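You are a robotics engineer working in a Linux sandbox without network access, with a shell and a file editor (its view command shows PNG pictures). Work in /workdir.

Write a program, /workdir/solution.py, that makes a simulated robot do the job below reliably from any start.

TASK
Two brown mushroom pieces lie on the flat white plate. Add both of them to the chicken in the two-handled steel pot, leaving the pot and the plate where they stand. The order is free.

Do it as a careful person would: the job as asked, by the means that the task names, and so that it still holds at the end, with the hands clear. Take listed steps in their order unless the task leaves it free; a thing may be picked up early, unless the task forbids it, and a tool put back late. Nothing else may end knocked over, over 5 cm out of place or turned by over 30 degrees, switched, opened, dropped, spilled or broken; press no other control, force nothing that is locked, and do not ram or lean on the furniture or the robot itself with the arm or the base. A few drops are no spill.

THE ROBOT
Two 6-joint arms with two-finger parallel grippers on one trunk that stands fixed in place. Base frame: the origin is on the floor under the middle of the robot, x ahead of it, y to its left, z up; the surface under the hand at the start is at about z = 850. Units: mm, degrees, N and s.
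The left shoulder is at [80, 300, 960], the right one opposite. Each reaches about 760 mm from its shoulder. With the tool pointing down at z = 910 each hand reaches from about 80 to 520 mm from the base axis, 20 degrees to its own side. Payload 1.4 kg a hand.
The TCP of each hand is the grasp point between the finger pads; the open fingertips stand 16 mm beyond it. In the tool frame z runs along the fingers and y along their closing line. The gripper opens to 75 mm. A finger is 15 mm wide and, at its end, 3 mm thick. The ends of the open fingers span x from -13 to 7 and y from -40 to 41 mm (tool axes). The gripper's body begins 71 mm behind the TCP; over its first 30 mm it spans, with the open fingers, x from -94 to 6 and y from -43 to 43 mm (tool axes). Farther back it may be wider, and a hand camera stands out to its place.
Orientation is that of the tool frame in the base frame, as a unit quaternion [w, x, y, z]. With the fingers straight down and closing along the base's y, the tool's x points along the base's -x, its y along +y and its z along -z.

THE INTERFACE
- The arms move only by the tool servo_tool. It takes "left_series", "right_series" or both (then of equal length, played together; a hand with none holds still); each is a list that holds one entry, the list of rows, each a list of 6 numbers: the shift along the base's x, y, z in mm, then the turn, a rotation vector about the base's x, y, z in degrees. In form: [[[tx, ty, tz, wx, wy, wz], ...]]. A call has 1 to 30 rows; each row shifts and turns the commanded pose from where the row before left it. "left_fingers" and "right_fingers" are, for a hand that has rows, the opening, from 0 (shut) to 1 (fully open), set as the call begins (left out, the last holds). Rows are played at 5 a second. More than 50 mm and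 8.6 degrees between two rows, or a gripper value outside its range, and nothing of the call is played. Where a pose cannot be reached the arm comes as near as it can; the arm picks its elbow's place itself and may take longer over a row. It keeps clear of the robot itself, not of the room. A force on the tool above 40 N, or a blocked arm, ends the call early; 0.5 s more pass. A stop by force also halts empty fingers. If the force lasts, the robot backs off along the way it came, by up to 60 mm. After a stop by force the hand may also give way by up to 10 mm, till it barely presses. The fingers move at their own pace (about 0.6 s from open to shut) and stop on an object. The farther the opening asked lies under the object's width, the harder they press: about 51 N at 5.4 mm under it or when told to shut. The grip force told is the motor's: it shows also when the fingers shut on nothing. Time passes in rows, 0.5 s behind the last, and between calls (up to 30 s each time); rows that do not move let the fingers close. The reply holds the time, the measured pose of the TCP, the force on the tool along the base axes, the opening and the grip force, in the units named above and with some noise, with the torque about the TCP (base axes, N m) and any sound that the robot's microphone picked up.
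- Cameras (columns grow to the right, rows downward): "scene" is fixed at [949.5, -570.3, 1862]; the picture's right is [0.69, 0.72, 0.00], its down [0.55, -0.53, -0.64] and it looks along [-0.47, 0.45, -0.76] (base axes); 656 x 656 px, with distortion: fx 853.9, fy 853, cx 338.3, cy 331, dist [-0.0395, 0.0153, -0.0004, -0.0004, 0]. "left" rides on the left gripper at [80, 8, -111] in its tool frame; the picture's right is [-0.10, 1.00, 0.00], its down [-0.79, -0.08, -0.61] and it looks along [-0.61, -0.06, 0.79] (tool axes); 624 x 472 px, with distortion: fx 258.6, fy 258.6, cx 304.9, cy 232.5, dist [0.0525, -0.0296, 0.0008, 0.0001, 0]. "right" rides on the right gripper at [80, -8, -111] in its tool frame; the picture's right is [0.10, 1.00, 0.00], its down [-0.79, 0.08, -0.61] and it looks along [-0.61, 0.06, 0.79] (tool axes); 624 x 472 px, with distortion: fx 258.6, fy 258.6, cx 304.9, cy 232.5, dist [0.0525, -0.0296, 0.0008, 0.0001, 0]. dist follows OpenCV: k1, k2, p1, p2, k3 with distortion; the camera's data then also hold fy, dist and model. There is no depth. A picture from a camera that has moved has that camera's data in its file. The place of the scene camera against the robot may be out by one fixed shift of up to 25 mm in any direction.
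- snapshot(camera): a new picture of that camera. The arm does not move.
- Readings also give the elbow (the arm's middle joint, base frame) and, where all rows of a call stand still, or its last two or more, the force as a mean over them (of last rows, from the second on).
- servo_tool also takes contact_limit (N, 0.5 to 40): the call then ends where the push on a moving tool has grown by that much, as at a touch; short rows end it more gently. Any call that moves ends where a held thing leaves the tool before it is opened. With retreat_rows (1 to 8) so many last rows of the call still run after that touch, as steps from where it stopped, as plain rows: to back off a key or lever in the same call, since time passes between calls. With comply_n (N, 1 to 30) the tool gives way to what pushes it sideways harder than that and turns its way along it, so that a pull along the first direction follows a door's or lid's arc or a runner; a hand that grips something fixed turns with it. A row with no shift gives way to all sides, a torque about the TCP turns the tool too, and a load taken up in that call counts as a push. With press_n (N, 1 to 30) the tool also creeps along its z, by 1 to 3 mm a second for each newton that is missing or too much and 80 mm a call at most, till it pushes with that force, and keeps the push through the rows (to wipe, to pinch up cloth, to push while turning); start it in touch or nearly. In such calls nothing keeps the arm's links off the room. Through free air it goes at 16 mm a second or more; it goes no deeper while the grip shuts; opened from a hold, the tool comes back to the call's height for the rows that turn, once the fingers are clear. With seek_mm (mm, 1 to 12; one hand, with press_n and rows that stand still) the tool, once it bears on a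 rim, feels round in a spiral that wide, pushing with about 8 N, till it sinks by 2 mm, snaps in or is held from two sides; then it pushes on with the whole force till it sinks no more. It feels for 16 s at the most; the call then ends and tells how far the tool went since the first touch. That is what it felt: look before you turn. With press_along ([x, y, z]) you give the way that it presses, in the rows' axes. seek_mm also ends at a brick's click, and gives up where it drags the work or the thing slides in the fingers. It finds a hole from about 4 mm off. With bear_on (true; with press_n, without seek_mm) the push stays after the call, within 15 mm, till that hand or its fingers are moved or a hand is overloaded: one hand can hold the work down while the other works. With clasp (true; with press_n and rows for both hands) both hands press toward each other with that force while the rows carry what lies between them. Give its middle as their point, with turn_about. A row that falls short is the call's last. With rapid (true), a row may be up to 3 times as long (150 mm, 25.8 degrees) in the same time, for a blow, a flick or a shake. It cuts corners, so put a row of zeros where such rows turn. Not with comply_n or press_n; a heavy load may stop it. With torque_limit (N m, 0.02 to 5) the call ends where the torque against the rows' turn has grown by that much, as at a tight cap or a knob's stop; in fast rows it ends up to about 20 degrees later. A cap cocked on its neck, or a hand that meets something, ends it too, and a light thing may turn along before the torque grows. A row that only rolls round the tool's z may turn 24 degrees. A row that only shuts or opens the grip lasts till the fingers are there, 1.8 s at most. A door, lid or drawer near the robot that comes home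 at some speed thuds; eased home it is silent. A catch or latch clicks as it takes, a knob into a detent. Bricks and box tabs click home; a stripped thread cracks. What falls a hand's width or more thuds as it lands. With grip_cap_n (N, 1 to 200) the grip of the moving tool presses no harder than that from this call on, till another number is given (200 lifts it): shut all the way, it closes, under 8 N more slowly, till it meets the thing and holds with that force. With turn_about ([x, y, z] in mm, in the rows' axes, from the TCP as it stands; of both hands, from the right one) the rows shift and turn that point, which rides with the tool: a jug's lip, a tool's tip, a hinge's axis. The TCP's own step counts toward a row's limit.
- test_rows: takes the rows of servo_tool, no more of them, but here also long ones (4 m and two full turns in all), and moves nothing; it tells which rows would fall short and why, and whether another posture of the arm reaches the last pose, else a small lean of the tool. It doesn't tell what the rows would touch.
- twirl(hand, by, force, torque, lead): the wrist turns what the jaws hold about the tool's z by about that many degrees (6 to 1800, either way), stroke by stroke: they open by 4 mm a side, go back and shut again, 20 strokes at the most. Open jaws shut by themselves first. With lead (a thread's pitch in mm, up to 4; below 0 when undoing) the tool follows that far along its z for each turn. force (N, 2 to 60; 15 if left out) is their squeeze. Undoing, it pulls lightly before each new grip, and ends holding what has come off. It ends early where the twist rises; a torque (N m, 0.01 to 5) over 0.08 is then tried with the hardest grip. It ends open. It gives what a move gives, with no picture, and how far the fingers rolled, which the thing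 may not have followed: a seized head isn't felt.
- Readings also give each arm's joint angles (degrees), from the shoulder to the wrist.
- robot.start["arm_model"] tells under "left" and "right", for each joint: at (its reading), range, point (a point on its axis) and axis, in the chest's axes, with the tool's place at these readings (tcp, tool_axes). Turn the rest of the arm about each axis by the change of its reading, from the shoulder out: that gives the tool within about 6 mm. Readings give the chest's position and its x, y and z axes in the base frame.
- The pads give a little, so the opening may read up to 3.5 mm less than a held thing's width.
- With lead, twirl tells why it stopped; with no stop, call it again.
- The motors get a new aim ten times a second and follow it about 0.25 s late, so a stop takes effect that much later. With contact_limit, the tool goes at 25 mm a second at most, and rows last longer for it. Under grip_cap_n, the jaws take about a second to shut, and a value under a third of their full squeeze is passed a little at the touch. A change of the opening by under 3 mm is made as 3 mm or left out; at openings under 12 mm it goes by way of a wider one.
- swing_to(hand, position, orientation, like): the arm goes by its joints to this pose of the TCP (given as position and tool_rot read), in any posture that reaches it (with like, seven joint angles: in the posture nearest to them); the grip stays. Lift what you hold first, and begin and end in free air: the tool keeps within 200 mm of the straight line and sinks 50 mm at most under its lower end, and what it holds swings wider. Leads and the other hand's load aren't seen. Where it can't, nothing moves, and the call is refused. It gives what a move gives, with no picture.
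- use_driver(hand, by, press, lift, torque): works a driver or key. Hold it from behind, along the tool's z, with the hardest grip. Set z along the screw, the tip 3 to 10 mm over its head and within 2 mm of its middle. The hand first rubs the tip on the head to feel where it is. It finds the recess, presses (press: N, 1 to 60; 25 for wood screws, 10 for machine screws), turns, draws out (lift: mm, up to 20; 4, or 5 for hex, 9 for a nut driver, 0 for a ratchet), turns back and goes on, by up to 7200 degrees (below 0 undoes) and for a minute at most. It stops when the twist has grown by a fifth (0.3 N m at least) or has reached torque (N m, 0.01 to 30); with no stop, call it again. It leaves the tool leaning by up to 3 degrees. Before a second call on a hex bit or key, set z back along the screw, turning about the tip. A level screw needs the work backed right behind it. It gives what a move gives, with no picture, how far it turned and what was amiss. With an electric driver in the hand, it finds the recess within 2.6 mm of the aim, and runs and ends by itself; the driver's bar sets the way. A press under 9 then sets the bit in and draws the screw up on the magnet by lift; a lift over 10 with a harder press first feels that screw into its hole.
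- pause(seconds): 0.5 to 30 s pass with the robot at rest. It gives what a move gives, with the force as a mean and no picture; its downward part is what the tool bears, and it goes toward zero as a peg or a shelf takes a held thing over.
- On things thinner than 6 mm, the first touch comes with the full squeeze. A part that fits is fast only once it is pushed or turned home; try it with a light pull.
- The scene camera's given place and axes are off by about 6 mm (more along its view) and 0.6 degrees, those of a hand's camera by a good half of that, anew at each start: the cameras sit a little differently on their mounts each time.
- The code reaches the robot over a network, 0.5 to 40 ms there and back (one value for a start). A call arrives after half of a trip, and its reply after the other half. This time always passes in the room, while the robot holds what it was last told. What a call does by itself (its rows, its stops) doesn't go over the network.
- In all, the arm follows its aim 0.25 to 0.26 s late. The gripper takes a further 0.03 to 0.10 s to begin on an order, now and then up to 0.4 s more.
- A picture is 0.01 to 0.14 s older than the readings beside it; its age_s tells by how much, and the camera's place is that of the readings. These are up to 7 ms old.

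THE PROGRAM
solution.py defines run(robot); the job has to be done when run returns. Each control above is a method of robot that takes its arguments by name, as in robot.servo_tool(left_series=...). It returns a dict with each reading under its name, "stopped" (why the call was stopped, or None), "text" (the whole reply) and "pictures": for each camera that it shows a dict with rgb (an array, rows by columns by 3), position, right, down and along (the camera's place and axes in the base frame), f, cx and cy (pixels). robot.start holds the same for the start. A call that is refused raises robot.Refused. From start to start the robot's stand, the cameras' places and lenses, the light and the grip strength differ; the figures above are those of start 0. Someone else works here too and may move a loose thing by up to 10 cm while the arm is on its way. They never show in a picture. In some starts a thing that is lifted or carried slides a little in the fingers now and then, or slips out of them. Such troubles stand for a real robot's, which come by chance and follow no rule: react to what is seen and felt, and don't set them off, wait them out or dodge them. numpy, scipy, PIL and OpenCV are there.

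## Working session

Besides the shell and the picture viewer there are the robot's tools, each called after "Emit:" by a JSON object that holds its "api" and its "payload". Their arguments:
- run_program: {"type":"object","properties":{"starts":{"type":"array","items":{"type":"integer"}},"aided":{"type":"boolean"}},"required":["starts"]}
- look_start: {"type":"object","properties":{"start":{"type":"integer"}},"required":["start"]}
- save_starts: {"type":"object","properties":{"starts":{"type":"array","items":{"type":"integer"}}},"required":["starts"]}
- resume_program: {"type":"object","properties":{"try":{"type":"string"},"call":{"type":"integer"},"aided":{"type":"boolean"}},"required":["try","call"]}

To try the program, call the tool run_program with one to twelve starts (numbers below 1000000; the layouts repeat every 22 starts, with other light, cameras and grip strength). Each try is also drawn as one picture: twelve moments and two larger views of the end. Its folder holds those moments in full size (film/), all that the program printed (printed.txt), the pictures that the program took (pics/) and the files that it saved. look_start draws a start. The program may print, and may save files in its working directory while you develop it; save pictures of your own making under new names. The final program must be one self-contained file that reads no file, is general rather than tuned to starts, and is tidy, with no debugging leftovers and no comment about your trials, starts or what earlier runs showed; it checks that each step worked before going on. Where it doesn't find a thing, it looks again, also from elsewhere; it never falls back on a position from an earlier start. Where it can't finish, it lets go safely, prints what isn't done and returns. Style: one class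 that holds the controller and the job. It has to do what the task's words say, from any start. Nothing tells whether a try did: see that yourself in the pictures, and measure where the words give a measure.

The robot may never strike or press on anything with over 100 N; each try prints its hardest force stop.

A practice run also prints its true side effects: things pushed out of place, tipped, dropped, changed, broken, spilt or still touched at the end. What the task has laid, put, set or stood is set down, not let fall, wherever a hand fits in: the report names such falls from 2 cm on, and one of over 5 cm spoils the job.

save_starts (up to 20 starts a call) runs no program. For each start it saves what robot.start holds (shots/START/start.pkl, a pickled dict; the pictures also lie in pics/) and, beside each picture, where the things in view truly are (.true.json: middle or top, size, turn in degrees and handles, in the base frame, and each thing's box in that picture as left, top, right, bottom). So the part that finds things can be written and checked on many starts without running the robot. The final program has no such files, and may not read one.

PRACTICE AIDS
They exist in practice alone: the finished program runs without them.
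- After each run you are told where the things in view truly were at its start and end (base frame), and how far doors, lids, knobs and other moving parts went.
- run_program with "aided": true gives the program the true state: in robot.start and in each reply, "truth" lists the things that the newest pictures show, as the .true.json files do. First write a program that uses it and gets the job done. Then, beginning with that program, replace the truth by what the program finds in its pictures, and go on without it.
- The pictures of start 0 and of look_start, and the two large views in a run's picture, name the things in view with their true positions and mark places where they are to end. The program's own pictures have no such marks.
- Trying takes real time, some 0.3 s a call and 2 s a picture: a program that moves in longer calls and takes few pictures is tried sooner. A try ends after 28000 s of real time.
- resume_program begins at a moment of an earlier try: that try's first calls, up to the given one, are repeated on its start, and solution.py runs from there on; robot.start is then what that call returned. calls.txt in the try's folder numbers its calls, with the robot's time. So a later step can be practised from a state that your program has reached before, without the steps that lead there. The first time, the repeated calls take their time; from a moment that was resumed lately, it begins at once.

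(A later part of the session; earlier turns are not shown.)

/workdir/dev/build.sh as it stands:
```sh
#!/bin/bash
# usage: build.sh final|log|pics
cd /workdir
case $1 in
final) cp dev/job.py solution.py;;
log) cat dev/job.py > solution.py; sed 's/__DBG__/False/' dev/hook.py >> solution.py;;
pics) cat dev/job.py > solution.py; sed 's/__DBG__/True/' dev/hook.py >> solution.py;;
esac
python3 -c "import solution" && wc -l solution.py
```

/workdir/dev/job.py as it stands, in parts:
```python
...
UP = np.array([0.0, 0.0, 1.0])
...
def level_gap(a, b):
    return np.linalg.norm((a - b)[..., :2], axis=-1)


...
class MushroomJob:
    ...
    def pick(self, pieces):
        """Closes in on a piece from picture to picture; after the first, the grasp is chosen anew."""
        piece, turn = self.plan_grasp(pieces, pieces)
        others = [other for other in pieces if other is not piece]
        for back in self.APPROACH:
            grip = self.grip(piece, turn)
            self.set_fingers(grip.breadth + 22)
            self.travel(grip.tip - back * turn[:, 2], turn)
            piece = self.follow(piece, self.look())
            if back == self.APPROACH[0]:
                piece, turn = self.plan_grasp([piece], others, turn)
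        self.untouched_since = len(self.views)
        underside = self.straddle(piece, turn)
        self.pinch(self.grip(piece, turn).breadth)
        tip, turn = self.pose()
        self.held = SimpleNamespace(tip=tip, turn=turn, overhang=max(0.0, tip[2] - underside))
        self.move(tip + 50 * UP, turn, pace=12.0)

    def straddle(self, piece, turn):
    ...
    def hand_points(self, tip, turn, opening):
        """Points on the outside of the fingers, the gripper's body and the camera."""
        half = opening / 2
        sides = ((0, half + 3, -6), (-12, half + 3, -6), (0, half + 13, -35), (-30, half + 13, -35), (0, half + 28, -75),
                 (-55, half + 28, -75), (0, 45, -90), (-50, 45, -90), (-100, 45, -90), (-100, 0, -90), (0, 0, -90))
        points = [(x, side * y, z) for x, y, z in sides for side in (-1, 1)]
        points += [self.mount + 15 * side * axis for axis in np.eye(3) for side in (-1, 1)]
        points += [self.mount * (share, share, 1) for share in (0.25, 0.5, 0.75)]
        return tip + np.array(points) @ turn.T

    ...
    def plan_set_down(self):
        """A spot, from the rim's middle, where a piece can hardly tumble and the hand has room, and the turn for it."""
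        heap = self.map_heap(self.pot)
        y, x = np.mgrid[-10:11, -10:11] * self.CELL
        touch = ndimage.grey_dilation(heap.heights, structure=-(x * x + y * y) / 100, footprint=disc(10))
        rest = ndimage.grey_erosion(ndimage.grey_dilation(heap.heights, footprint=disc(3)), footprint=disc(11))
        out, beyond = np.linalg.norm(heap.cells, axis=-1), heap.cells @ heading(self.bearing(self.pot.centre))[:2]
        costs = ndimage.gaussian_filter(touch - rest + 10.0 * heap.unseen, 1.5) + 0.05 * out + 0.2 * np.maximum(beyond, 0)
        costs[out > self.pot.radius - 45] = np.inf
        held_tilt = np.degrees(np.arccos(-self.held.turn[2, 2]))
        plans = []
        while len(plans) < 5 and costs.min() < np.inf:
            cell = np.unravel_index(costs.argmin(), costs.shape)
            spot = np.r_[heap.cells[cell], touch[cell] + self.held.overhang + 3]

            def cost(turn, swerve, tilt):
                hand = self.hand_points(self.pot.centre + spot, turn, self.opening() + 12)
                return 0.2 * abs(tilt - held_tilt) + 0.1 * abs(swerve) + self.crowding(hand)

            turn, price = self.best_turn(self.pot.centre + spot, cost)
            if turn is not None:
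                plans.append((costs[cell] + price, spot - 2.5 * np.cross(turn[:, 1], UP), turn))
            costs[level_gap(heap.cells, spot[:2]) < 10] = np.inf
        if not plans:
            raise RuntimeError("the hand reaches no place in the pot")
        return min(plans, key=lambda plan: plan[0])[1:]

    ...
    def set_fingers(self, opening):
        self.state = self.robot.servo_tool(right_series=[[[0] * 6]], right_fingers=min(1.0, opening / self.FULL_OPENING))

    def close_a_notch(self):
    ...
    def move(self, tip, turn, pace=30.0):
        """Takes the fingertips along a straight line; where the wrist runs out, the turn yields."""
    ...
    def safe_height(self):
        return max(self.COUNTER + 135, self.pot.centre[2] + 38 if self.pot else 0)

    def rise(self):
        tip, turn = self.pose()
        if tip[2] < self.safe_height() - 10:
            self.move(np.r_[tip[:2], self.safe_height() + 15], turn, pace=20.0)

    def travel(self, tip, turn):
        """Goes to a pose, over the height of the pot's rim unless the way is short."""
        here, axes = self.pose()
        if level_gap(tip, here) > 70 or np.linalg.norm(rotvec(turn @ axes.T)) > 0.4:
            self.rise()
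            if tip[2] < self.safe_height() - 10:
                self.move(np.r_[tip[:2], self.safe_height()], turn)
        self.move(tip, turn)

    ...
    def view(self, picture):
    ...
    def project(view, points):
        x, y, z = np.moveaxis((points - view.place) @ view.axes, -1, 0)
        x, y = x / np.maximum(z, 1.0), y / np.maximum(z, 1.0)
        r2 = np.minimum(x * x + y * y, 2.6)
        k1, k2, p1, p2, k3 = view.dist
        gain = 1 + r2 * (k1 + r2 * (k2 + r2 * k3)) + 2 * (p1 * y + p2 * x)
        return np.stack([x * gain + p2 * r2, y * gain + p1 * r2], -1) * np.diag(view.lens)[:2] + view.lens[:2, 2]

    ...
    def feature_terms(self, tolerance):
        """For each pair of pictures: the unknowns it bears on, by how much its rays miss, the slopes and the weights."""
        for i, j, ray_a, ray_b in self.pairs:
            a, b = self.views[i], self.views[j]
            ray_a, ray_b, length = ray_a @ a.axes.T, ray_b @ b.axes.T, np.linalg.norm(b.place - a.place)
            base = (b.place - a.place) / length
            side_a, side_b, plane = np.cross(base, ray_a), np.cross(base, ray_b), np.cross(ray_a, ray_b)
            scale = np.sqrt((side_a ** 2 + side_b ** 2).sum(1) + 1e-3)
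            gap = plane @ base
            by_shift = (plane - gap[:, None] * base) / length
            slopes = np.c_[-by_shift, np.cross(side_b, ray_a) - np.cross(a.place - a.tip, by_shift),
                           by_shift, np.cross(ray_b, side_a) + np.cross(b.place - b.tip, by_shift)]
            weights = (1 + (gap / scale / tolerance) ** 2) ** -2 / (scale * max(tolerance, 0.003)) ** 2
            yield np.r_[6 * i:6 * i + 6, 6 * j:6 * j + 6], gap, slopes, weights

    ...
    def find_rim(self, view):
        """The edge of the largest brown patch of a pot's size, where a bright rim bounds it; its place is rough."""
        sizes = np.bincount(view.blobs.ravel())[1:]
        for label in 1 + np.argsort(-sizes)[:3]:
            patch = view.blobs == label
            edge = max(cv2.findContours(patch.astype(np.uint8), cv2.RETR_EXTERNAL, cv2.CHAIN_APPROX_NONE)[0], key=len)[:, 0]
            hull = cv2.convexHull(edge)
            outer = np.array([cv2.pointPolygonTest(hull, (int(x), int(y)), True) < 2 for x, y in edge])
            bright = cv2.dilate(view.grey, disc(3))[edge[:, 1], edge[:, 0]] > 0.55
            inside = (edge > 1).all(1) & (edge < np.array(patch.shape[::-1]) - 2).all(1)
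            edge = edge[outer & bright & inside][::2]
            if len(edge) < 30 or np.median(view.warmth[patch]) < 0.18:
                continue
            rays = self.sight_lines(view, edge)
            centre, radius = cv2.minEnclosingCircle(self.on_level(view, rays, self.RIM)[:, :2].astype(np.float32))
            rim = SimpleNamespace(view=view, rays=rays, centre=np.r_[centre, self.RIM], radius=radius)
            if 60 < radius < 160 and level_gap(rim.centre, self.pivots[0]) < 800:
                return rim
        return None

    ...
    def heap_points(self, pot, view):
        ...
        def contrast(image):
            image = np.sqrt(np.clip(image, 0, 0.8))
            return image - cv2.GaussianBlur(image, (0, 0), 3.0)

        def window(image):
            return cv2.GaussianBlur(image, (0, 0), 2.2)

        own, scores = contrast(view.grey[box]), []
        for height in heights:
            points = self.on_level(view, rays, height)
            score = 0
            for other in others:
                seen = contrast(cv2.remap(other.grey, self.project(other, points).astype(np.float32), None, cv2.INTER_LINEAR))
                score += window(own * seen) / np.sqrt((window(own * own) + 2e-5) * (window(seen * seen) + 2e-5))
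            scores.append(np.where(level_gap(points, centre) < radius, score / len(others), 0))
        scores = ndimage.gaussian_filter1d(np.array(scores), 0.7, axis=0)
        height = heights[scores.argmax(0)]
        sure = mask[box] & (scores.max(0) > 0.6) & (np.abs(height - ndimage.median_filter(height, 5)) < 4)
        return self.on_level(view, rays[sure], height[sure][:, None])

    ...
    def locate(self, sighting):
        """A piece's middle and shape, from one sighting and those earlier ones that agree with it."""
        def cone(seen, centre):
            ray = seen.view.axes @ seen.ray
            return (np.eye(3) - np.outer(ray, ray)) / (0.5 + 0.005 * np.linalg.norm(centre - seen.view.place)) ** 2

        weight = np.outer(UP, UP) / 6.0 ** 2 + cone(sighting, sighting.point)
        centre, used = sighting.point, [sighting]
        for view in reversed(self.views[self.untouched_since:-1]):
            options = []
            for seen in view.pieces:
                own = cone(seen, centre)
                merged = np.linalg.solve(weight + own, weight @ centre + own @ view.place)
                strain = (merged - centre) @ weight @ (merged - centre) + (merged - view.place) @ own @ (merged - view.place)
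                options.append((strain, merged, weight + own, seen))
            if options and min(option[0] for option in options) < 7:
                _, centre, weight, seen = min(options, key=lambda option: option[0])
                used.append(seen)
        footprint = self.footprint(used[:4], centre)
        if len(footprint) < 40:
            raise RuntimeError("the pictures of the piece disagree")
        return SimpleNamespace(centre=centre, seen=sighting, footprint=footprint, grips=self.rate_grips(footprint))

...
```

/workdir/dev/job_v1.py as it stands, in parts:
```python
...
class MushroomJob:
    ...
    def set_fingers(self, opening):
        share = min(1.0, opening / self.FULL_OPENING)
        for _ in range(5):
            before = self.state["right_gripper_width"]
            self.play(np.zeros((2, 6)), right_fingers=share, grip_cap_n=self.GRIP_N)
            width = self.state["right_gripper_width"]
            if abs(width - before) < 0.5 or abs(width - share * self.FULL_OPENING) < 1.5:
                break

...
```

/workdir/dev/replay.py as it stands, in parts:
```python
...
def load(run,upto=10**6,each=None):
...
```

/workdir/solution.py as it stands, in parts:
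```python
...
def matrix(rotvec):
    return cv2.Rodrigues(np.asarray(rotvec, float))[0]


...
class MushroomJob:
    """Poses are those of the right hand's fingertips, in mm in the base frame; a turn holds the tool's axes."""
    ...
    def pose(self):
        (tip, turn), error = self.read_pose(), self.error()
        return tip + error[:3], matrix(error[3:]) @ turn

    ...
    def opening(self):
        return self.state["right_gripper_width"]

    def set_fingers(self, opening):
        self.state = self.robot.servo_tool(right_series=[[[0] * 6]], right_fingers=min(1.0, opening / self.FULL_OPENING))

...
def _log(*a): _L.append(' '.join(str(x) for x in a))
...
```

```bash
cd /workdir && for d in runs/035*; do python3 - $d <<'EOF'
import sys,re
L=open(sys.argv[1]+'/log.txt').read().split('\n')
out=[];cur=[]
for l in L:
    m=re.search(r'fingers ([\d.]+) -> ([\d.]+) ([\d.]+)',l)
    if m: cur.append(tuple(map(float,m.groups())))
    elif l.startswith('PINCH'):
        out.append(l.split()[2]+': '+' '.join(f'{a}>{b}/{c}' for a,b,c in cur if c>0.4)+f' n={len(cur)}'); cur=[]
    elif l.startswith('LOWERED'): cur=[]
print(sys.argv[1][5:], ' || '.join(out))
EOF
done; grep -E '^(STOP|GROWTH|LOWERED held)' runs/035*/log.txt | cut -c10-140
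```

```text
035_start42 29.7: 31.8>30.8/0.7 31.0>30.0/1.5 30.2>29.6/2.6 n=45 || 13.6: 20.8>20.0/0.8 14.7>14.4/2.7 n=40
035_start43 31.0: 32.0>31.1/0.5 31.2>30.3/1.6 30.5>29.8/2.8 n=41 || 12.9: 14.7>13.8/1.2 13.6>13.4/3.1 n=37
035_start44 12.9: 15.8>15.2/0.9 15.0>14.4/2.4 n=32 || 30.7: 35.0>34.0/0.5 31.8>31.2/1.7 31.0>30.4/2.3 30.6>30.0/2.5 n=45
035_start45 31.0: 29.9>29.4/1.1 29.5>28.6/1.8 n=48 || 12.5: 19.3>21.1/0.6 14.8>14.3/2.4 14.4>13.8/3.6 n=41
035_start46 31.0: 37.5>39.5/0.8 34.3>33.5/0.5 30.5>29.5/1.5 29.7>28.8/1.7 28.7>28.4/2.0 n=61 || 13.2: 15.1>14.0/0.6 14.2>13.4/2.0 n=39
035_start47 13.0: 15.1>14.2/1.6 14.2>13.9/2.5 n=45 || 31.0: 30.9>30.2/1.8 29.9>29.9/2.7 n=71
035_start48 12.4: 24.7>24.0/1.0 15.8>15.0/0.6 20.0>20.1/0.5 14.6>14.4/1.8 14.5>13.8/2.6 n=44 || 31.0: 30.8>30.1/0.6 29.9>29.3/0.9 29.2>28.7/2.5 n=62
035_start49 31.0: 41.0>40.9/0.7 39.1>38.0/0.7 36.2>35.3/0.6 33.2>32.3/0.7 31.5>33.3/0.6 31.1>30.4/0.8 33.5>32.3/0.8 30.5>29.7/1.7 32.8>31.7/0.6 29.9>29.0/2.1 n=44 || 13.3: 14.7>14.2/0.8 14.0>13.5/2.1 n=67
start42/log.txt:LOWERED held [-1.  -0.8  0.2] [-3.5 -0.7 -2. ] 29.6 2.7 early 0.0
start42/log.txt:GROWTH 17.2
start42/log.txt:LOWERED held [ 0.1 -0.9  0.9] [4.1 1.9 0.9] 14.4 1.7 early 0.0
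start42/log.txt:GROWTH 12.0
start43/log.txt:LOWERED held [-0.1  0.2  0.2] [3.1 1.1 1.4] 29.8 3.1 early 3.7
start43/log.txt:GROWTH 15.0
start43/log.txt:LOWERED held [-1.2 -0.7 -3.7] [ 1.6 -0.6  1.5] 13.4 2.8 early 0.0
start43/log.txt:GROWTH 9.0
start44/log.txt:LOWERED held [ 0.1 -1.1  1.1] [4.1 1.3 1.9] 14.4 2.2 early 0.0
start44/log.txt:GROWTH 11.2
start44/log.txt:LOWERED held [ 0.2 -0.3  0.9] [4.1 2.7 2.1] 30.0 1.9 early 0.0
start44/log.txt:GROWTH 16.5
start45/log.txt:LOWERED held [-0.4  0.1  0.7] [ 1.1  0.7 -0.5] 28.6 2.5 early 0.0
start45/log.txt:GROWTH 21.0
start45/log.txt:LOWERED held [-0.1 -0.7 -2.1] [3.  0.9 1.6] 13.8 3.5 early 0.0
start45/log.txt:GROWTH 9.0
start46/log.txt:LOWERED held [-1.2 -1.1  1.1] [6.3 2.9 1.2] 28.4 2.2 early 0.0
start46/log.txt:GROWTH 16.5
start46/log.txt:LOWERED held [ 1.4 -1.7  5.9] [-3.4 -0.5 -0.4] 13.4 2.0 early 5.8
start46/log.txt:GROWTH 15.8
start47/log.txt:LOWERED held [-0.4 -0.7  1.3] [1.8 1.6 0. ] 13.9 2.5 early 0.0
start47/log.txt:GROWTH 16.5
start47/log.txt:LOWERED held [-0.3 -0.2  0.3] [4.5 1.9 0.4] 29.9 2.6 early 0.0
start47/log.txt:GROWTH 15.0
start48/log.txt:LOWERED held [-0.3 -0.2 -1. ] [ 2.1 -0.1  1.3] 13.8 2.7 early 0.0
start48/log.txt:GROWTH 12.8
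start48/log.txt:LOWERED held [ 1.8  0.5 -3.3] [2.4 0.1 1.6] 28.7 2.0 early 0.0
start48/log.txt:GROWTH 19.5
start49/log.txt:LOWERED held [ 1.6 -2.5 -2.5] [7.2 1.2 1. ] 29.0 1.7 early 0.0
start49/log.txt:GROWTH 18.8
start49/log.txt:LOWERED held [ 0.3 -2.2  4.3] [-1.4 -1.  -1.8] 13.5 2.8 early 4.0
start49/log.txt:GROWTH 10.5
```

View /workdir/runs/035_start49/film.png

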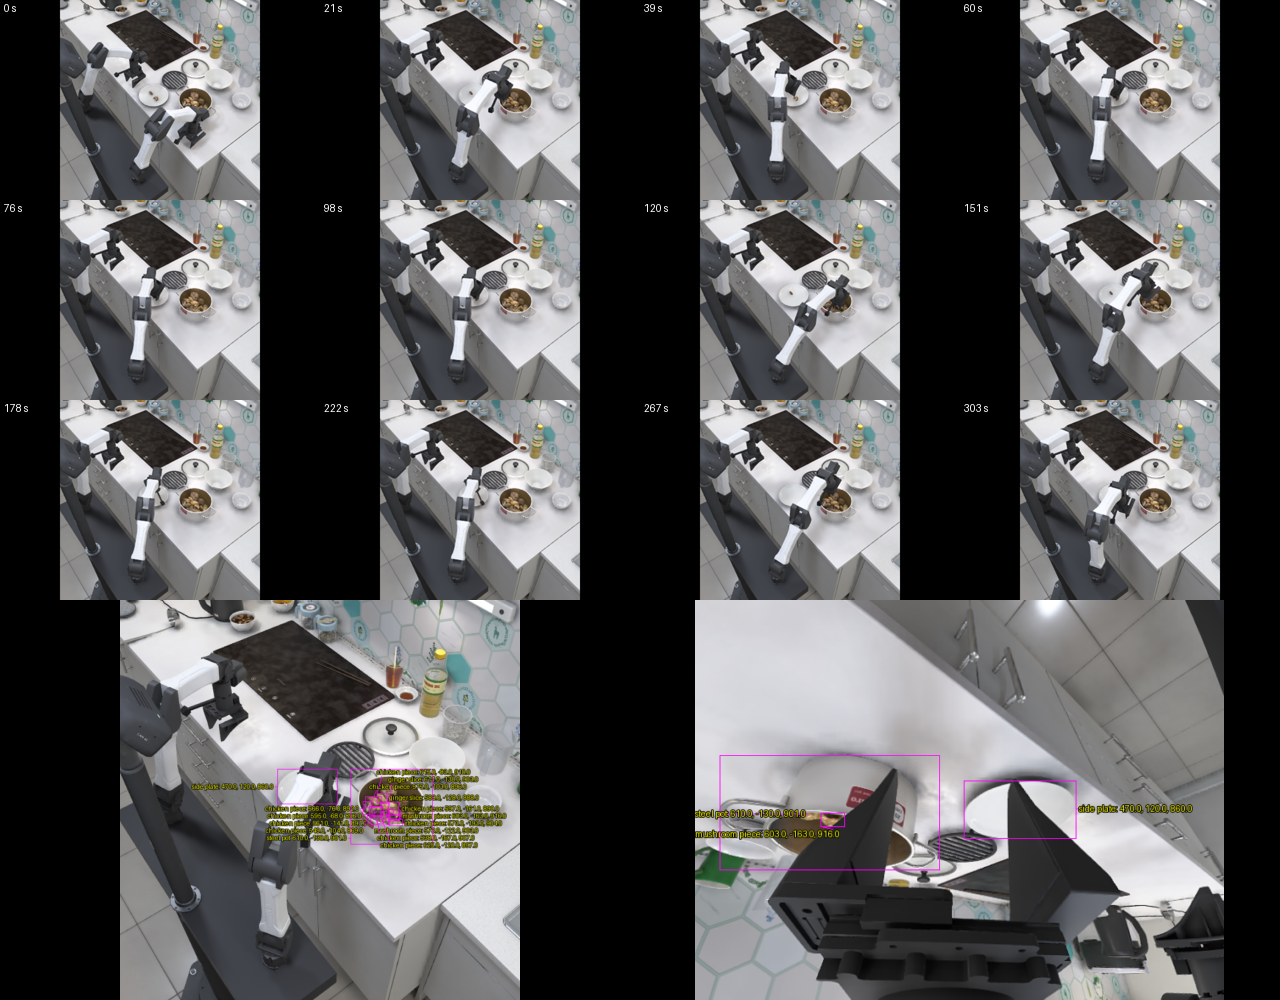

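```bash
cd /workdir && ls shots | tr '\n' ' '; head -3 runs/035_start44/calls.txt; cat > dev/slip.py <<'EOF'


# ---- development only: lets the piece go at chosen moments
_PLAN = __PLAN__
_run = run
def run(robot):
    first = _pk.load(open('/workdir/shots/__N__/start.pkl', 'rb'))
    class R:
        start = first
        def __getattr__(self, k): return getattr(robot, k)
    plan = list(_PLAN)
    _mv0 = MushroomJob.move
    def mv(s, tip, turn, **k):
        here = s.pose()[0]
        if s.held and plan and plan[0] is not None and here[2] > s.held.tip[2] + 30:
            shift, twist = plan.pop(0)
            p = (s.pot.centre + [0, 0, 38] if shift == 'pot' else s.held.tip + shift)
            t = matrix([0, 0, np.radians(twist)]) @ s.pose()[1]
            if shift == 'pot': _mv0(s, np.r_[here[:2], p[2]], t)
            _mv0(s, p, t)
            w = s.opening(); s.set_fingers(w + 12); s.robot.pause(seconds=0.5); s.set_fingers(w)
            _log('SLIP at', s.pose()[0])
        _mv0(s, tip, turn, **k)
    MushroomJob.move = mv
    _lg = MushroomJob.let_go
    def lg(s):
        _lg(s)
        if plan and plan[0] is None: plan.pop(0)
    MushroomJob.let_go = lg
    _run(R())
EOF
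cat > dev/slip.sh <<'EOF'
#!/bin/bash
cd /workdir; dev/build.sh log >/dev/null; sed -e "s/__N__/$1/" -e "s/__PLAN__/$2/" dev/slip.py >> solution.py; python3 -c "import solution"
EOF
chmod +x dev/slip.sh; dev/slip.sh 44 "[([0,0,50],20),None,([10,-10,45],-30)]"
```

```text
0 1 10 11 12 13 14 15 16 17 18 19 2 20 21 22 23 24 25 26 27 28 29 3 30 31 32 33 34 35 36 37 38 39 4 5 6 7 8 9 1 2.6 s servo_tool
2 5.1 s servo_tool
3 6.2 s servo_tool
```

Emit:
{"api": "save_starts", "payload": {"starts": [43,44,45]}}

```text
shots/43: start.pkl, pics/000_scene.true.json, pics/000_right.true.json, pics/000_left.true.json
shots/44: start.pkl, pics/000_scene.true.json, pics/000_right.true.json, pics/000_left.true.json
shots/45: start.pkl, pics/000_scene.true.json, pics/000_right.true.json, pics/000_left.true.json
```

Emit:
{"api": "resume_program", "payload": {"try": "runs/035_start44", "call": 1}}

```text
start 44: the program ran to its end; ended at 434 s after 379 calls; force stops 0; side effects: none; picture: runs/037_start44/film.png
truly, at the start (base frame, mm): mushroom piece middle [421.0, 149.0, 863.0], turned -90.0 degrees; pot top [560.0, -130.0, 854.0], turned -90.0 degrees; mushroom piece middle [418.0, 90.0, 862.0], turned -90.0 degrees; chicken piece middle [488.0, -167.0, 908.0], turned -98.0 degrees; chicken piece middle [523.0, -193.0, 904.0], turned -151.0 degrees; chicken piece middle [534.0, -191.0, 865.0], turned -24.0 degrees; side plate middle [420.0, 120.0, 860.0], turned -90.0 degrees; chicken piece middle [511.0, -141.0, 897.0], turned -84.0 degrees; chicken piece middle [547.0, -161.0, 890.0], turned -140.0 degrees; chicken piece middle [589.0, -200.0, 892.0], turned -156.0 degrees; chicken piece middle [499.0, -104.0, 869.0], turned -114.0 degrees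; ginger slice middle [538.0, -128.0, 889.0], turned -93.0 degrees; chicken piece middle [485.0, -94.0, 892.0], turned -123.0 degrees; ginger slice middle [561.0, -138.0, 903.0], turned -1.0 degrees; chicken piece middle [542.0, -114.0, 869.0], turned -128.0 degrees; steel pot middle [560.0, -130.0, 901.0], turned -90.0 degrees
truly, at the end (base frame, mm): mushroom piece middle [535.0, -100.0, 912.0], turned -157.0 degrees; pot top [560.0, -130.0, 854.0], turned -90.0 degrees; mushroom piece middle [556.0, -160.0, 915.0], turned -84.0 degrees; chicken piece middle [485.0, -94.0, 892.0], turned -123.0 degrees; chicken piece middle [488.0, -167.0, 907.0], turned -95.0 degrees; chicken piece middle [511.0, -141.0, 897.0], turned -84.0 degrees; chicken piece middle [499.0, -104.0, 869.0], turned -114.0 degrees; chicken piece middle [516.0, -76.0, 892.0], turned -133.0 degrees; chicken piece middle [525.0, -104.0, 896.0], turned -60.0 degrees; chicken piece middle [523.0, -193.0, 904.0], turned -151.0 degrees; ginger slice middle [538.0, -128.0, 888.0], turned -94.0 degrees; chicken piece middle [545.0, -68.0, 896.0], turned -69.0 degrees; chicken piece middle [547.0, -161.0, 890.0], turned -140.0 degrees; chicken piece middle [542.0, -114.0, 869.0], turned -128.0 degrees; ginger slice middle [561.0, -138.0, 903.0], turned -1.0 degrees; chicken piece middle [565.0, -83.0, 910.0], turned -97.0 degrees
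Setback: the piece has slipped out of the fingers
Setback: the piece has slipped out of the fingers
Both mushroom pieces are in the pot.
```

```bash
cd /workdir && grep -E '^(SLIP|PINCH|STOP|GROWTH|GRASP)' runs/037_start44/log.txt | cut -c1-130; dev/slip.sh 43 "[([35,-70,125],0),None,('pot',0)]"
```

```text
GRASP [420.7 155.8 860.9] [85. 30.  0.] area 384 risk 0.2 [-0.1 -5.  -2.5]
GRASP [420.6 155.6 860.2] [85. 30.  0.] area 386 risk 0.2 [-0.6 -5.  -2.5]
PINCH breadth 13.0 risk 0.3 w 13.6 f 2.4 off [ 1.2  1.3 -0.5]
SLIP at [416.6 149.3 917.7]
STOP RuntimeError('the piece has slipped out of the fingers') | None
GRASP [416.7  95.  863. ] [15. 30.  0.] area 616 risk 0.4 [-4.  -0.5 -2.5]
GRASP [416.5  95.5 861.1] [10. 30.  0.] area 609 risk 0.2 [-5.  -0.7 -2.5]
PINCH breadth 30.8 risk 0.1 w 30.0 f 2.9 off [ 0.1  0.9 -1.6]
GROWTH 22.5
GRASP [409.9 158.5 863. ] [95. 30.  0.] area 433 risk 0.4 [ 0.3 -5.  -2.5]
GRASP [410.6 160.1 861.9] [95. 34.  0.] area 423 risk 0.6 [-1.4  2.9 -2.5]
PINCH breadth 19.3 risk 0.7 w 15.2 f 3.0 off [1.1 3.1 0.5]
SLIP at [418.  152.6 892.8]
STOP RuntimeError('the piece has slipped out of the fingers') | None
GRASP [413.3 145.  863. ] [75. 30. -0.] area 441 risk 0.2 [-2.  -4.6 -2.5]
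GRASP [414.5 145.7 861.2] [75. 30. -0.] area 389 risk 0.2 [-1.4 -4.8 -2.5]
PINCH breadth 13.1 risk 0.2 w 14.0 f 2.8 off [ 0.2  1.4 -0.3]
GROWTH 10.5
```

Emit:
{"api": "resume_program", "payload": {"try": "runs/035_start43", "call": 1}}

```text
start 43: the program ran to its end; ended at 548 s after 457 calls; force stops 0; side effects: none; picture: runs/038_start43/film.png
truly, at the start (base frame, mm): mushroom piece middle [471.0, 149.0, 863.0], turned -90.0 degrees; mushroom piece middle [468.0, 90.0, 862.0], turned -90.0 degrees; chicken piece middle [538.0, -167.0, 908.0], turned -98.0 degrees; side plate middle [470.0, 120.0, 860.0], turned -90.0 degrees; chicken piece middle [561.0, -141.0, 897.0], turned -84.0 degrees; chicken piece middle [597.0, -161.0, 890.0], turned -140.0 degrees; chicken piece middle [549.0, -104.0, 869.0], turned -114.0 degrees; ginger slice middle [588.0, -128.0, 889.0], turned -93.0 degrees; chicken piece middle [639.0, -200.0, 892.0], turned -156.0 degrees; chicken piece middle [575.0, -104.0, 896.0], turned -60.0 degrees; ginger slice middle [611.0, -138.0, 903.0], turned -1.0 degrees; chicken piece middle [592.0, -114.0, 869.0], turned -128.0 degrees; steel pot middle [610.0, -130.0, 901.0], turned -90.0 degrees; chicken piece middle [566.0, -76.0, 892.0], turned -133.0 degrees; chicken piece middle [640.0, -155.0, 880.0], turned -133.0 degrees; chicken piece middle [625.0, -120.0, 897.0], turned -18.0 degrees
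truly, at the end (base frame, mm): mushroom piece middle [583.0, -94.0, 913.0], turned -154.0 degrees; mushroom piece middle [602.0, -164.0, 916.0], turned 21.0 degrees; chicken piece middle [539.0, -167.0, 903.0], turned -93.0 degrees; chicken piece middle [562.0, -141.0, 897.0], turned -82.0 degrees; chicken piece middle [549.0, -104.0, 869.0], turned -113.0 degrees; chicken piece middle [565.0, -76.0, 892.0], turned -134.0 degrees; chicken piece middle [575.0, -103.0, 895.0], turned -62.0 degrees; chicken piece middle [573.0, -193.0, 902.0], turned -150.0 degrees; ginger slice middle [590.0, -135.0, 879.0], turned -96.0 degrees; chicken piece middle [593.0, -70.0, 896.0], turned -66.0 degrees; chicken piece middle [597.0, -162.0, 889.0], turned -143.0 degrees; chicken piece middle [592.0, -114.0, 869.0], turned -128.0 degrees; ginger slice middle [611.0, -139.0, 902.0], turned 1.0 degrees; steel pot middle [610.0, -130.0, 901.0], turned -90.0 degrees; chicken piece middle [616.0, -83.0, 907.0], turned -97.0 degrees; chicken piece middle [624.0, -120.0, 897.0], turned -15.0 degrees
truly, parts that move: right ring key slides from 0 (shut) to 2 (open) mm: -0 at the start, -0 to -0 on the way, -0 at the end; hob plus key slides from 0 (shut) to 2 (open) mm: -0 at the start, -0 to -0 on the way, -0 at the end; left food cupboard door turns from 0 (shut) to 108 (open) degrees: 0 at the start, 0 to 0 on the way, 0 at the end; right food cupboard door turns from 0 (shut) to 108 (open) degrees: 0 at the start, 0 to 0 on the way, 0 at the end
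Setback: the piece has slipped out of the fingers
Setback: the piece has slipped out of the fingers
Setback: the piece is no longer where it was
Setback: the piece has slipped out of the fingers
Both mushroom pieces are in the pot.
```

```bash
cd /workdir && grep -E '^(SLIP|PINCH|STOP|GROWTH|GRASP|LOWERED|SPOT)|locate' runs/038_start43/log.txt | cut -c1-130; grep -n -A14 '^SLIP' runs/038_start43/log.txt | cut -c1-200 | head -40
```

```text
  locate [473.6  88.9 862. ] 555 26 36
  locate [475.6 150.1 861.4] 368 17 31
GRASP [473.6  88.9 862. ] [10. 30.  0.] area 555 risk 0.4 [-4.  -0.2 -2.5]
  locate [472.6  87.1 862.8] 573 24 36
GRASP [472.6  87.1 862.8] [10. 30.  0.] area 573 risk 0.2 [-4.1  0.2 -2.5]
  locate [473.5  86.9 862.8] 568 24 35
  locate [473.7  87.5 862. ] 579 25 34
LOWERED open [1.2 0.2 1.8] [-3.  -2.9  1.5] 54.1 0.2 early 0.0
PINCH breadth 30.7 risk 0.2 w 29.8 f 3.6 off [ 2.4  1.2 -0.3]
SPOT [ 605.1 -161.3  912.7] [ -8.4 -28.6 -36.6] [15. 30.  0.] overhang 2.2 w 29.8
SLIP at [504.2  14.9 970.7]
STOP RuntimeError('the piece has slipped out of the fingers') | None
  locate [474.5 147.8 863. ] 444 16 30
GRASP [474.5 147.8 863. ] [80. 38.  0.] area 444 risk 0.2 [-1.6 -4.8 -2.5]
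  locate [475.6 148.7 862. ] 379 14 24
GRASP [475.6 148.7 862. ] [80. 38.  0.] area 379 risk 0.2 [-0.8 -4.9 -2.5]
  locate [474.5 147.9 863.2] 362 14 24
  locate [474.1 147.7 863.6] 334 14 22
LOWERED open [0.3 0.9 0.8] [1.2 0.2 1.3] 35.5 0.0 early 0.0
PINCH breadth 13.0 risk 0.3 w 12.6 f 3.6 off [ 0.3  1.1 -0.1]
SPOT [580.7 -97.5 911.6] [-32.3  34.9 -37.8] [25. 30.  0.] overhang 2.4 w 12.6
LOWERED held [-1.1 -2.1  0.7] [5.2 1.7 1.3] 12.6 3.5 early 0.0
GROWTH 12.0
  locate [522.9 -70.6 864.2] 321 27 38
GRASP [522.9 -70.6 864.2] [-35.  46.   0.] area 321 risk 0.5 [-1.8  0.9 -2.5]
  locate [524.9 -68.4 860.3] 544 21 27
GRASP [524.9 -68.4 860.3] [-35.  46.   0.] area 544 risk 0.4 [-3.4  2.1 -2.5]
  locate [526.3 -67.2 858.7] 572 24 28
  locate [526.8 -66.8 858. ] 636 23 24
LOWERED open [-0.7 -0.5 -0.3] [-0.5  0.7  1.8] 42.0 0.1 early 0.0
PINCH breadth 22.3 risk 0.3 w 25.7 f 2.8 off [-0.6 -1.3 -3.4]
SPOT [ 605.  -165.3  910.9] [ -8.4 -32.6 -38.2] [15. 30.  0.] overhang 0.0 w 25.8
STOP RuntimeError('the piece has slipped out of the fingers') | None
GROWTH 1.5
  locate [ 494.5 -110.4  862. ] 427 26 50
GRASP [ 494.5 -110.4  862. ] [15. 46.  0.] area 427 risk 1.1 [-4.8  2.5 -2.5]
  locate [ 495.3 -109.7  859.1] 438 26 33
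GRASP [ 495.3 -109.7  859.1] [20. 46.  0.] area 438 risk 0.9 [-5.9  1.5 -2.5]
  locate [ 495.9 -109.1  856.4] 468 22 27
  locate [ 493.8 -111.9  863. ] 746 26 50
GRASP [ 493.8 -111.9  863. ] [10. 46.  0.] area 746 risk 1.4 [-5.6  3.2 -2.5]
  locate [ 497.1 -110.2  857.6] 719 26 39
GRASP [ 497.1 -110.2  857.6] [10. 46.  0.] area 719 risk 0.6 [-4.7  3.7 -2.5]
  locate [ 497.5 -110.7  856.9] 678 24 37
  locate [ 499.5 -110.4  855. ] 692 22 31
LOWERED open [ 0.1 -0.2  0.3] [-3.4 -0.9  0.3] 52.0 0.1 early 0.0
PINCH breadth 29.6 risk 0.6 w 23.5 f 2.5 off [3.9 1.7 2. ]
STOP RuntimeError('the piece has slipped out of the fingers') | None
GROWTH 1.5
  locate [ 492.  -106.8  856.6] 534 26 31
GRASP [ 492.  -106.8  856.6] [20. 46.  0.] area 534 risk 1.8 [-4.7  1.3 -2.5]
  locate [ 492.4 -106.3  854.5] 542 23 26
GRASP [ 492.4 -106.3  854.5] [20. 46.  0.] area 542 risk 1.7 [-4.2 -0.  -2.5]
  locate [ 492.2 -107.9  855.6] 475 22 38
  locate [ 492.7 -107.3  854.1] 562 16 23
LOWERED open [ 0.5 -0.2 -0.3] [-3.  -0.1  1.9] 45.9 0.1 early 0.0
PINCH breadth 23.2 risk 0.3 w 24.7 f 2.6 off [3.2 0.8 1.5]
SPOT [ 604.1 -167.1  915.1] [-10.4 -34.6 -33.4] [15. 34. -0.] overhang 4.0 w 24.7
LOWERED held [ 0.2 -1.1 -0.6] [6.9 1.5 0.8] 24.7 2.4 early 0.0
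GROWTH 15.0
95:SLIP at [504.2  14.9 970.7]
96-  t105.8 fingers 28.0 -> 26.9 0.1 tip [ 470.5   86.6 1009.7]
97-STOP RuntimeError('the piece has slipped out of the fingers') | None
98-  t107.0 fingers 75.0 -> 74.6 0.1 tip [ 470.5   86.7 1009.7]
99-  t109.8 move [ 418.3   62.7 1012.3] [45.3 27.  -0. ] miss [ 0.7  1.7 -9.8] [-0.6 -0.3 -1. ] F [2.9 1.8 0.9] w 74.6 0.1
100-  look 11 err [2.8 1.7 1.4] [ 1.4  0.2 -3.2] [-0.3 -0.6  1.  -1.4  0.1  3.1] [array([474.5, 147.8])]
101-  locate [474.5 147.8 863. ] 444 16 30
102-GRASP [474.5 147.8 863. ] [80. 38.  0.] area 444 risk 0.2 [-1.6 -4.8 -2.5]
103-  t111.2 fingers 38.4 -> 38.6 0.1 tip [ 419.4   64.1 1009.2]
104-  t114.0 move [458.   58.1 987.3] [80. 38.  0.] miss [-3.2 -1.9  3.9] [-0.5  0.8  0.8] F [-7.2 -5.4 -4.3] w 38.6 0.1
105-  t115.4 move [458.   58.1 970.8] [80. 38.  0.] miss [  0.2   0.5 -10.8] [-0.6  0.9  0.4] F [6.1 3.8 1.8] w 38.6 0.1
106-  look 12 err [ 1.2 -1.   0.8] [ 0.6  1.  -2.8] [-0.3 -0.7  1.2 -1.5  0.1  3.2] [array([475.5, 147.1])]
107-  locate [475.6 148.7 862. ] 379 14 24
108-GRASP [475.6 148.7 862. ] [80. 38.  0.] area 379 risk 0.2 [-0.8 -4.9 -2.5]
109-  t117.2 fingers 36.0 -> 35.5 0.1 tip [457.4  58.6 959.7]
```

```bash
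cd /workdir && cp dev/job.py dev/job_v6.py && python3 - <<'EOF'
p='dev/job.py'; s=open(p).read()
s=s.replace('''        self.move(tip + 50 * UP, turn, pace=12.0)
''','''        self.lift(50, pace=12.0)
''')
old=s[s.index('    def rise(self):'):s.index('    def travel(self')]
new='''    def lift(self, height, pace):
        """Goes up; beside the pot it goes back along the fingers, so as to miss the rim and the handles."""
        tip, turn = self.pose()
        beside = self.pot and 0 < level_gap(tip, self.pot.centre) - self.pot.radius < 75
        self.move(tip + height * (turn[:, 2] / turn[2, 2] if beside else UP), turn, pace)

    def rise(self):
        short = self.safe_height() - self.pose()[0][2]
        if short > 10:
            self.lift(short + 15, pace=20.0)

'''
s=s.replace(old,new)
s=s.replace("else UP), turn, pace)","else UP), turn, pace=pace)")
s=s.replace('''                seen = contrast(cv2.remap(other.grey, self.project(other, points).astype(np.float32), None, cv2.INTER_LINEAR))
''','''                pixels = self.project(other, points).astype(np.float32)
                seen = contrast(cv2.remap(other.grey, pixels, None, cv2.INTER_LINEAR))
''')
s=s.replace('''                strain = (merged - centre) @ weight @ (merged - centre) + (merged - view.place) @ own @ (merged - view.place)
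                options.append((strain, merged, weight + own, seen))
''','''                moved, sight = merged - centre, merged - view.place
                options.append((moved @ weight @ moved + sight @ own @ sight, merged, weight + own, seen))
''')
s=s.replace('''            edge = max(cv2.findContours(patch.astype(np.uint8), cv2.RETR_EXTERNAL, cv2.CHAIN_APPROX_NONE)[0], key=len)[:, 0]
''','''            contours = cv2.findContours(patch.astype(np.uint8), cv2.RETR_EXTERNAL, cv2.CHAIN_APPROX_NONE)[0]
            edge = max(contours, key=len)[:, 0]
''')
s=s.replace('''        sides = ((0, half + 3, -6), (-12, half + 3, -6), (0, half + 13, -35), (-30, half + 13, -35), (0, half + 28, -75),
                 (-55, half + 28, -75), (0, 45, -90), (-50, 45, -90), (-100, 45, -90), (-100, 0, -90), (0, 0, -90))
''','''        sides = ((0, half + 3, -6), (-12, half + 3, -6), (0, half + 13, -35), (-30, half + 13, -35),
                 (0, half + 28, -75), (-55, half + 28, -75),
                 (0, 45, -90), (-50, 45, -90), (-100, 45, -90), (-100, 0, -90), (0, 0, -90))
''')
s=s.replace('''        costs = ndimage.gaussian_filter(touch - rest + 10.0 * heap.unseen, 1.5) + 0.05 * out + 0.2 * np.maximum(beyond, 0)
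''','''        costs = ndimage.gaussian_filter(touch - rest + 10.0 * heap.unseen, 1.5)
        costs += 0.05 * out + 0.2 * np.maximum(beyond, 0)
''')
s=s.replace('''        self.state = self.robot.servo_tool(right_series=[[[0] * 6]], right_fingers=min(1.0, opening / self.FULL_OPENING))
''','''        share = min(1.0, opening / self.FULL_OPENING)
        self.state = self.robot.servo_tool(right_series=[[[0] * 6]], right_fingers=share)
''')
s=s.replace('''"""For each pair of pictures: the unknowns it bears on, by how much its rays miss, the slopes and the weights."""''','''"""For each pair of pictures: the unknowns it bears on, how far its rays miss, the slopes and the weights."""''')
open(p,'w').write(s)
EOF
awk 'length>120 {print FILENAME": "FNR": "length}' dev/job.py; dev/slip.sh 43 "[([35,-70,125],0)]"
```

```text
(no output)
```

Emit:
{"api": "resume_program", "payload": {"try": "runs/035_start43", "call": 1}}

```text
start 43: the program ran to its end; ended at 770 s after 686 calls; force stops 0; side effects: none; picture: runs/039_start43/film.png
truly, at the start (base frame, mm): mushroom piece middle [471.0, 149.0, 863.0], turned -90.0 degrees; mushroom piece middle [468.0, 90.0, 862.0], turned -90.0 degrees; chicken piece middle [538.0, -167.0, 908.0], turned -98.0 degrees; side plate middle [470.0, 120.0, 860.0], turned -90.0 degrees; chicken piece middle [561.0, -141.0, 897.0], turned -84.0 degrees; chicken piece middle [597.0, -161.0, 890.0], turned -140.0 degrees; chicken piece middle [549.0, -104.0, 869.0], turned -114.0 degrees; ginger slice middle [588.0, -128.0, 889.0], turned -93.0 degrees; chicken piece middle [639.0, -200.0, 892.0], turned -156.0 degrees; chicken piece middle [575.0, -104.0, 896.0], turned -60.0 degrees; ginger slice middle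 [611.0, -138.0, 903.0], turned -1.0 degrees; chicken piece middle [592.0, -114.0, 869.0], turned -128.0 degrees; steel pot middle [610.0, -130.0, 901.0], turned -90.0 degrees; chicken piece middle [566.0, -76.0, 892.0], turned -133.0 degrees; chicken piece middle [640.0, -155.0, 880.0], turned -133.0 degrees; chicken piece middle [625.0, -120.0, 897.0], turned -18.0 degrees
truly, at the end (base frame, mm): mushroom piece middle [547.0, -107.0, 896.0], turned 16.0 degrees; mushroom piece middle [607.0, -161.0, 915.0], turned -84.0 degrees; side plate middle [473.0, 105.0, 860.0], turned -75.0 degrees; right ring key middle [662.0, 480.0, 856.0], slid to -0.0 (shut 0.0, open 2.0); hob plus key middle [662.0, 605.0, 856.0], slid to -0.0 (shut 0.0, open 2.0)
truly, parts that move: right ring key slides from 0 (shut) to 2 (open) mm: -0 at the start, -0 to -0 on the way, -0 at the end; hob plus key slides from 0 (shut) to 2 (open) mm: -0 at the start, -0 to -0 on the way, -0 at the end; left food cupboard door turns from 0 (shut) to 108 (open) degrees: 0 at the start, 0 to 0 on the way, 0 at the end
Setback: the fingers close on nothing
Setback: the piece has slipped out of the fingers
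Setback: the fingers do not get down beside the piece
Setback: the fingers do not get down beside the piece
Setback: the fingers do not get down beside the piece
Not done: 1 of 2 pieces seen to be in the pot; no other piece was found outside it.
```

```bash
cd /workdir; grep -E '^(SLIP|PINCH|STOP|GROWTH|GRASP|LOWERED|SPOT)|locate' runs/039_start43/log.txt | cut -c1-120
```

```text
  locate [474.8  89.9 860.9] 559 26 36
  locate [477.1 151.6 860.3] 377 17 31
GRASP [474.8  89.9 860.9] [ 5. 30.  0.] area 559 risk 0.4 [-4.  -0.3 -2.5]
  locate [472.2  86.4 863.5] 553 24 36
GRASP [472.2  86.4 863.5] [10. 30.  0.] area 553 risk 0.2 [-4.  -0.4 -2.5]
  locate [472.9  86.4 863.1] 560 24 35
  locate [473.9  87.3 861.6] 605 25 34
LOWERED open [ 4.4  3.4 10. ] [-7.2 -7.5 -1.4] 52.0 0.1 early 7.0
LOWERED open [-9.  -0.8 11.3] [-0.5 -1.7 -1.5] 52.0 0.1 early 11.4
LOWERED open [-0.6 -1.5 -5.5] [0.2 1.6 1.8] 52.0 0.0 early 0.0
  locate [476.2  87.3 863. ] 662 26 35
  locate [477.5 147.2 863. ] 459 16 30
GRASP [477.5 147.2 863. ] [80. 42.  0.] area 459 risk 0.2 [-1.5 -4.8 -2.5]
  locate [475.7 145.4 864.3] 371 14 23
GRASP [475.7 145.4 864.3] [80. 38.  0.] area 371 risk 0.3 [-0.8 -4.9 -2.5]
  locate [474.4 145.  864.8] 358 14 24
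  locate [474.3 145.3 864.7] 336 14 22
LOWERED open [3.  2.6 0.1] [-6.  -5.6 -0.2] 35.0 0.1 early 0.0
PINCH breadth 12.2 risk 0.2 w 12.9 f 3.1 off [ 3.6  2.6 -0.2]
SPOT [ 604.7 -162.6  913. ] [ -8.4 -30.6 -35.5] [15. 34. -0.] overhang 2.3 w 12.9
SLIP at [509.   73.  988.2]
STOP RuntimeError('the piece has slipped out of the fingers') | None
  locate [473.1  89.  863. ] 645 26 35
  locate [529.9  92.3 863. ] 501 17 33
GRASP [473.1  89.  863. ] [15. 30.  0.] area 645 risk 0.3 [-4.1 -0.2 -2.5]
  locate [472.4  87.2 864.2] 623 24 36
GRASP [472.4  87.2 864.2] [10. 30.  0.] area 623 risk 0.2 [-4.  -0.3 -2.5]
  locate [471.7  86.5 865.1] 597 24 35
  locate [472.2  86.6 864. ] 562 24 34
LOWERED open [-1.2 -0.1  1.3] [-4.9 -4.4  0.2] 51.9 0.1 early 0.0
PINCH breadth 29.9 risk 0.2 w 30.4 f 1.8 off [ 0.6  0.2 -1.5]
SPOT [ 604.5 -162.7  911.6] [ -8.4 -30.6 -37.1] [15. 30.  0.] overhang 1.0 w 30.4
LOWERED held [ 1.5  0.2 -4.1] [6.2 2.8 3.2] 30.4 2.3 early 0.0
GROWTH 22.5
  locate [529.3  92.3 861.9] 305 17 32
GRASP [529.3  92.3 861.9] [60. 38. -0.] area 305 risk 1.5 [-0.9  6.3 -2.5]
  locate [529.4  92.5 861.4] 313 15 27
GRASP [529.4  92.5 861.4] [55. 34.  0.] area 313 risk 3.0 [-0.5  7.7 -2.5]
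  locate [529.4  93.  861.1] 317 16 28
  locate [529.   92.7 861.6] 413 16 26
LOWERED open [ 0.8 -3.4  8.3] [-3.8 -3.1  1.1] 45.1 0.1 early 6.2
LOWERED open [-2.4 -4.1 36.1] [-6.1 -3.3 -0.9] 45.1 0.1 early 18.2
LOWERED open [-2.3 -7.  22. ] [-9.1 -6.2 -1.9] 45.1 0.1 early 15.5
  locate [528.6  91.2 863. ] 490 17 33
GRASP [528.6  91.2 863. ] [50. 34.  0.] area 490 risk 0.7 [-1.2  1.  -2.5]
  locate [528.9  91.6 862.2] 466 17 30
GRASP [528.9  91.6 862.2] [50. 34.  0.] area 466 risk 1.7 [-1.1  1.  -2.5]
  locate [528.9  91.6 862. ] 456 16 29
  locate [528.8  91.7 861.9] 442 17 27
LOWERED open [2.3 1.7 6.4] [-2.4 -1.2 -0.1] 46.9 0.2 early 5.7
LOWERED open [-3.2 -3.3 27.8] [-6.6 -5.1 -1.9] 46.9 0.2 early 14.9
LOWERED open [-3.7 -5.6 26.6] [-4.5 -3.1 -1.8] 46.9 0.0 early 17.9
  locate [528.3  91.4 863. ] 484 17 33
GRASP [528.3  91.4 863. ] [50. 34.  0.] area 484 risk 1.4 [-1.3  1.1 -2.5]
  locate [528.3  91.6 862.6] 473 17 30
GRASP [528.3  91.6 862.6] [50. 34.  0.] area 473 risk 1.5 [-1.2  1.  -2.5]
  locate [528.6  91.7 862.1] 453 16 29
  locate [528.3  91.5 862.5] 442 17 27
LOWERED open [6.  6.3 7.7] [0.7 0.4 3.4] 47.9 0.0 early 4.9
LOWERED open [-6.7 -7.5 21.1] [-4.6 -2.8 -0.9] 47.9 0.0 early 14.3
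LOWERED open [ 1.2 -3.6 34.5] [-6.1 -4.1 -2.1] 47.9 0.0 early 20.8
  locate [528.7  92.2 863. ] 487 17 33
GRASP [528.7  92.2 863. ] [50. 34.  0.] area 487 risk 1.9 [-1.4  1.2 -2.5]
  locate [528.5  92.2 863.1] 467 17 31
GRASP [528.5  92.2 863.1] [50. 34.  0.] area 467 risk 1.8 [-0.8  2.  -2.5]
  locate [528.3  92.3 862.7] 460 17 30
  locate [528.9  92.8 861.9] 462 17 28
LOWERED open [4.6 5.4 6.8] [-5.1 -3.9  2.3] 51.0 0.1 early 4.0
PINCH breadth 27.9 risk 1.6 w 13.8 f 2.4 off [ 4.6  8.7 -1. ]
SPOT [583.2 -95.5 907.2] [-30.3  35.1 -40.7] [20. 30.  0.] overhang 0.0 w 13.8
LOWERED held [ 0.7 -1.2 -0.3] [7.1 3.  1.8] 13.8 2.2 early 2.2
GROWTH 2.2
```

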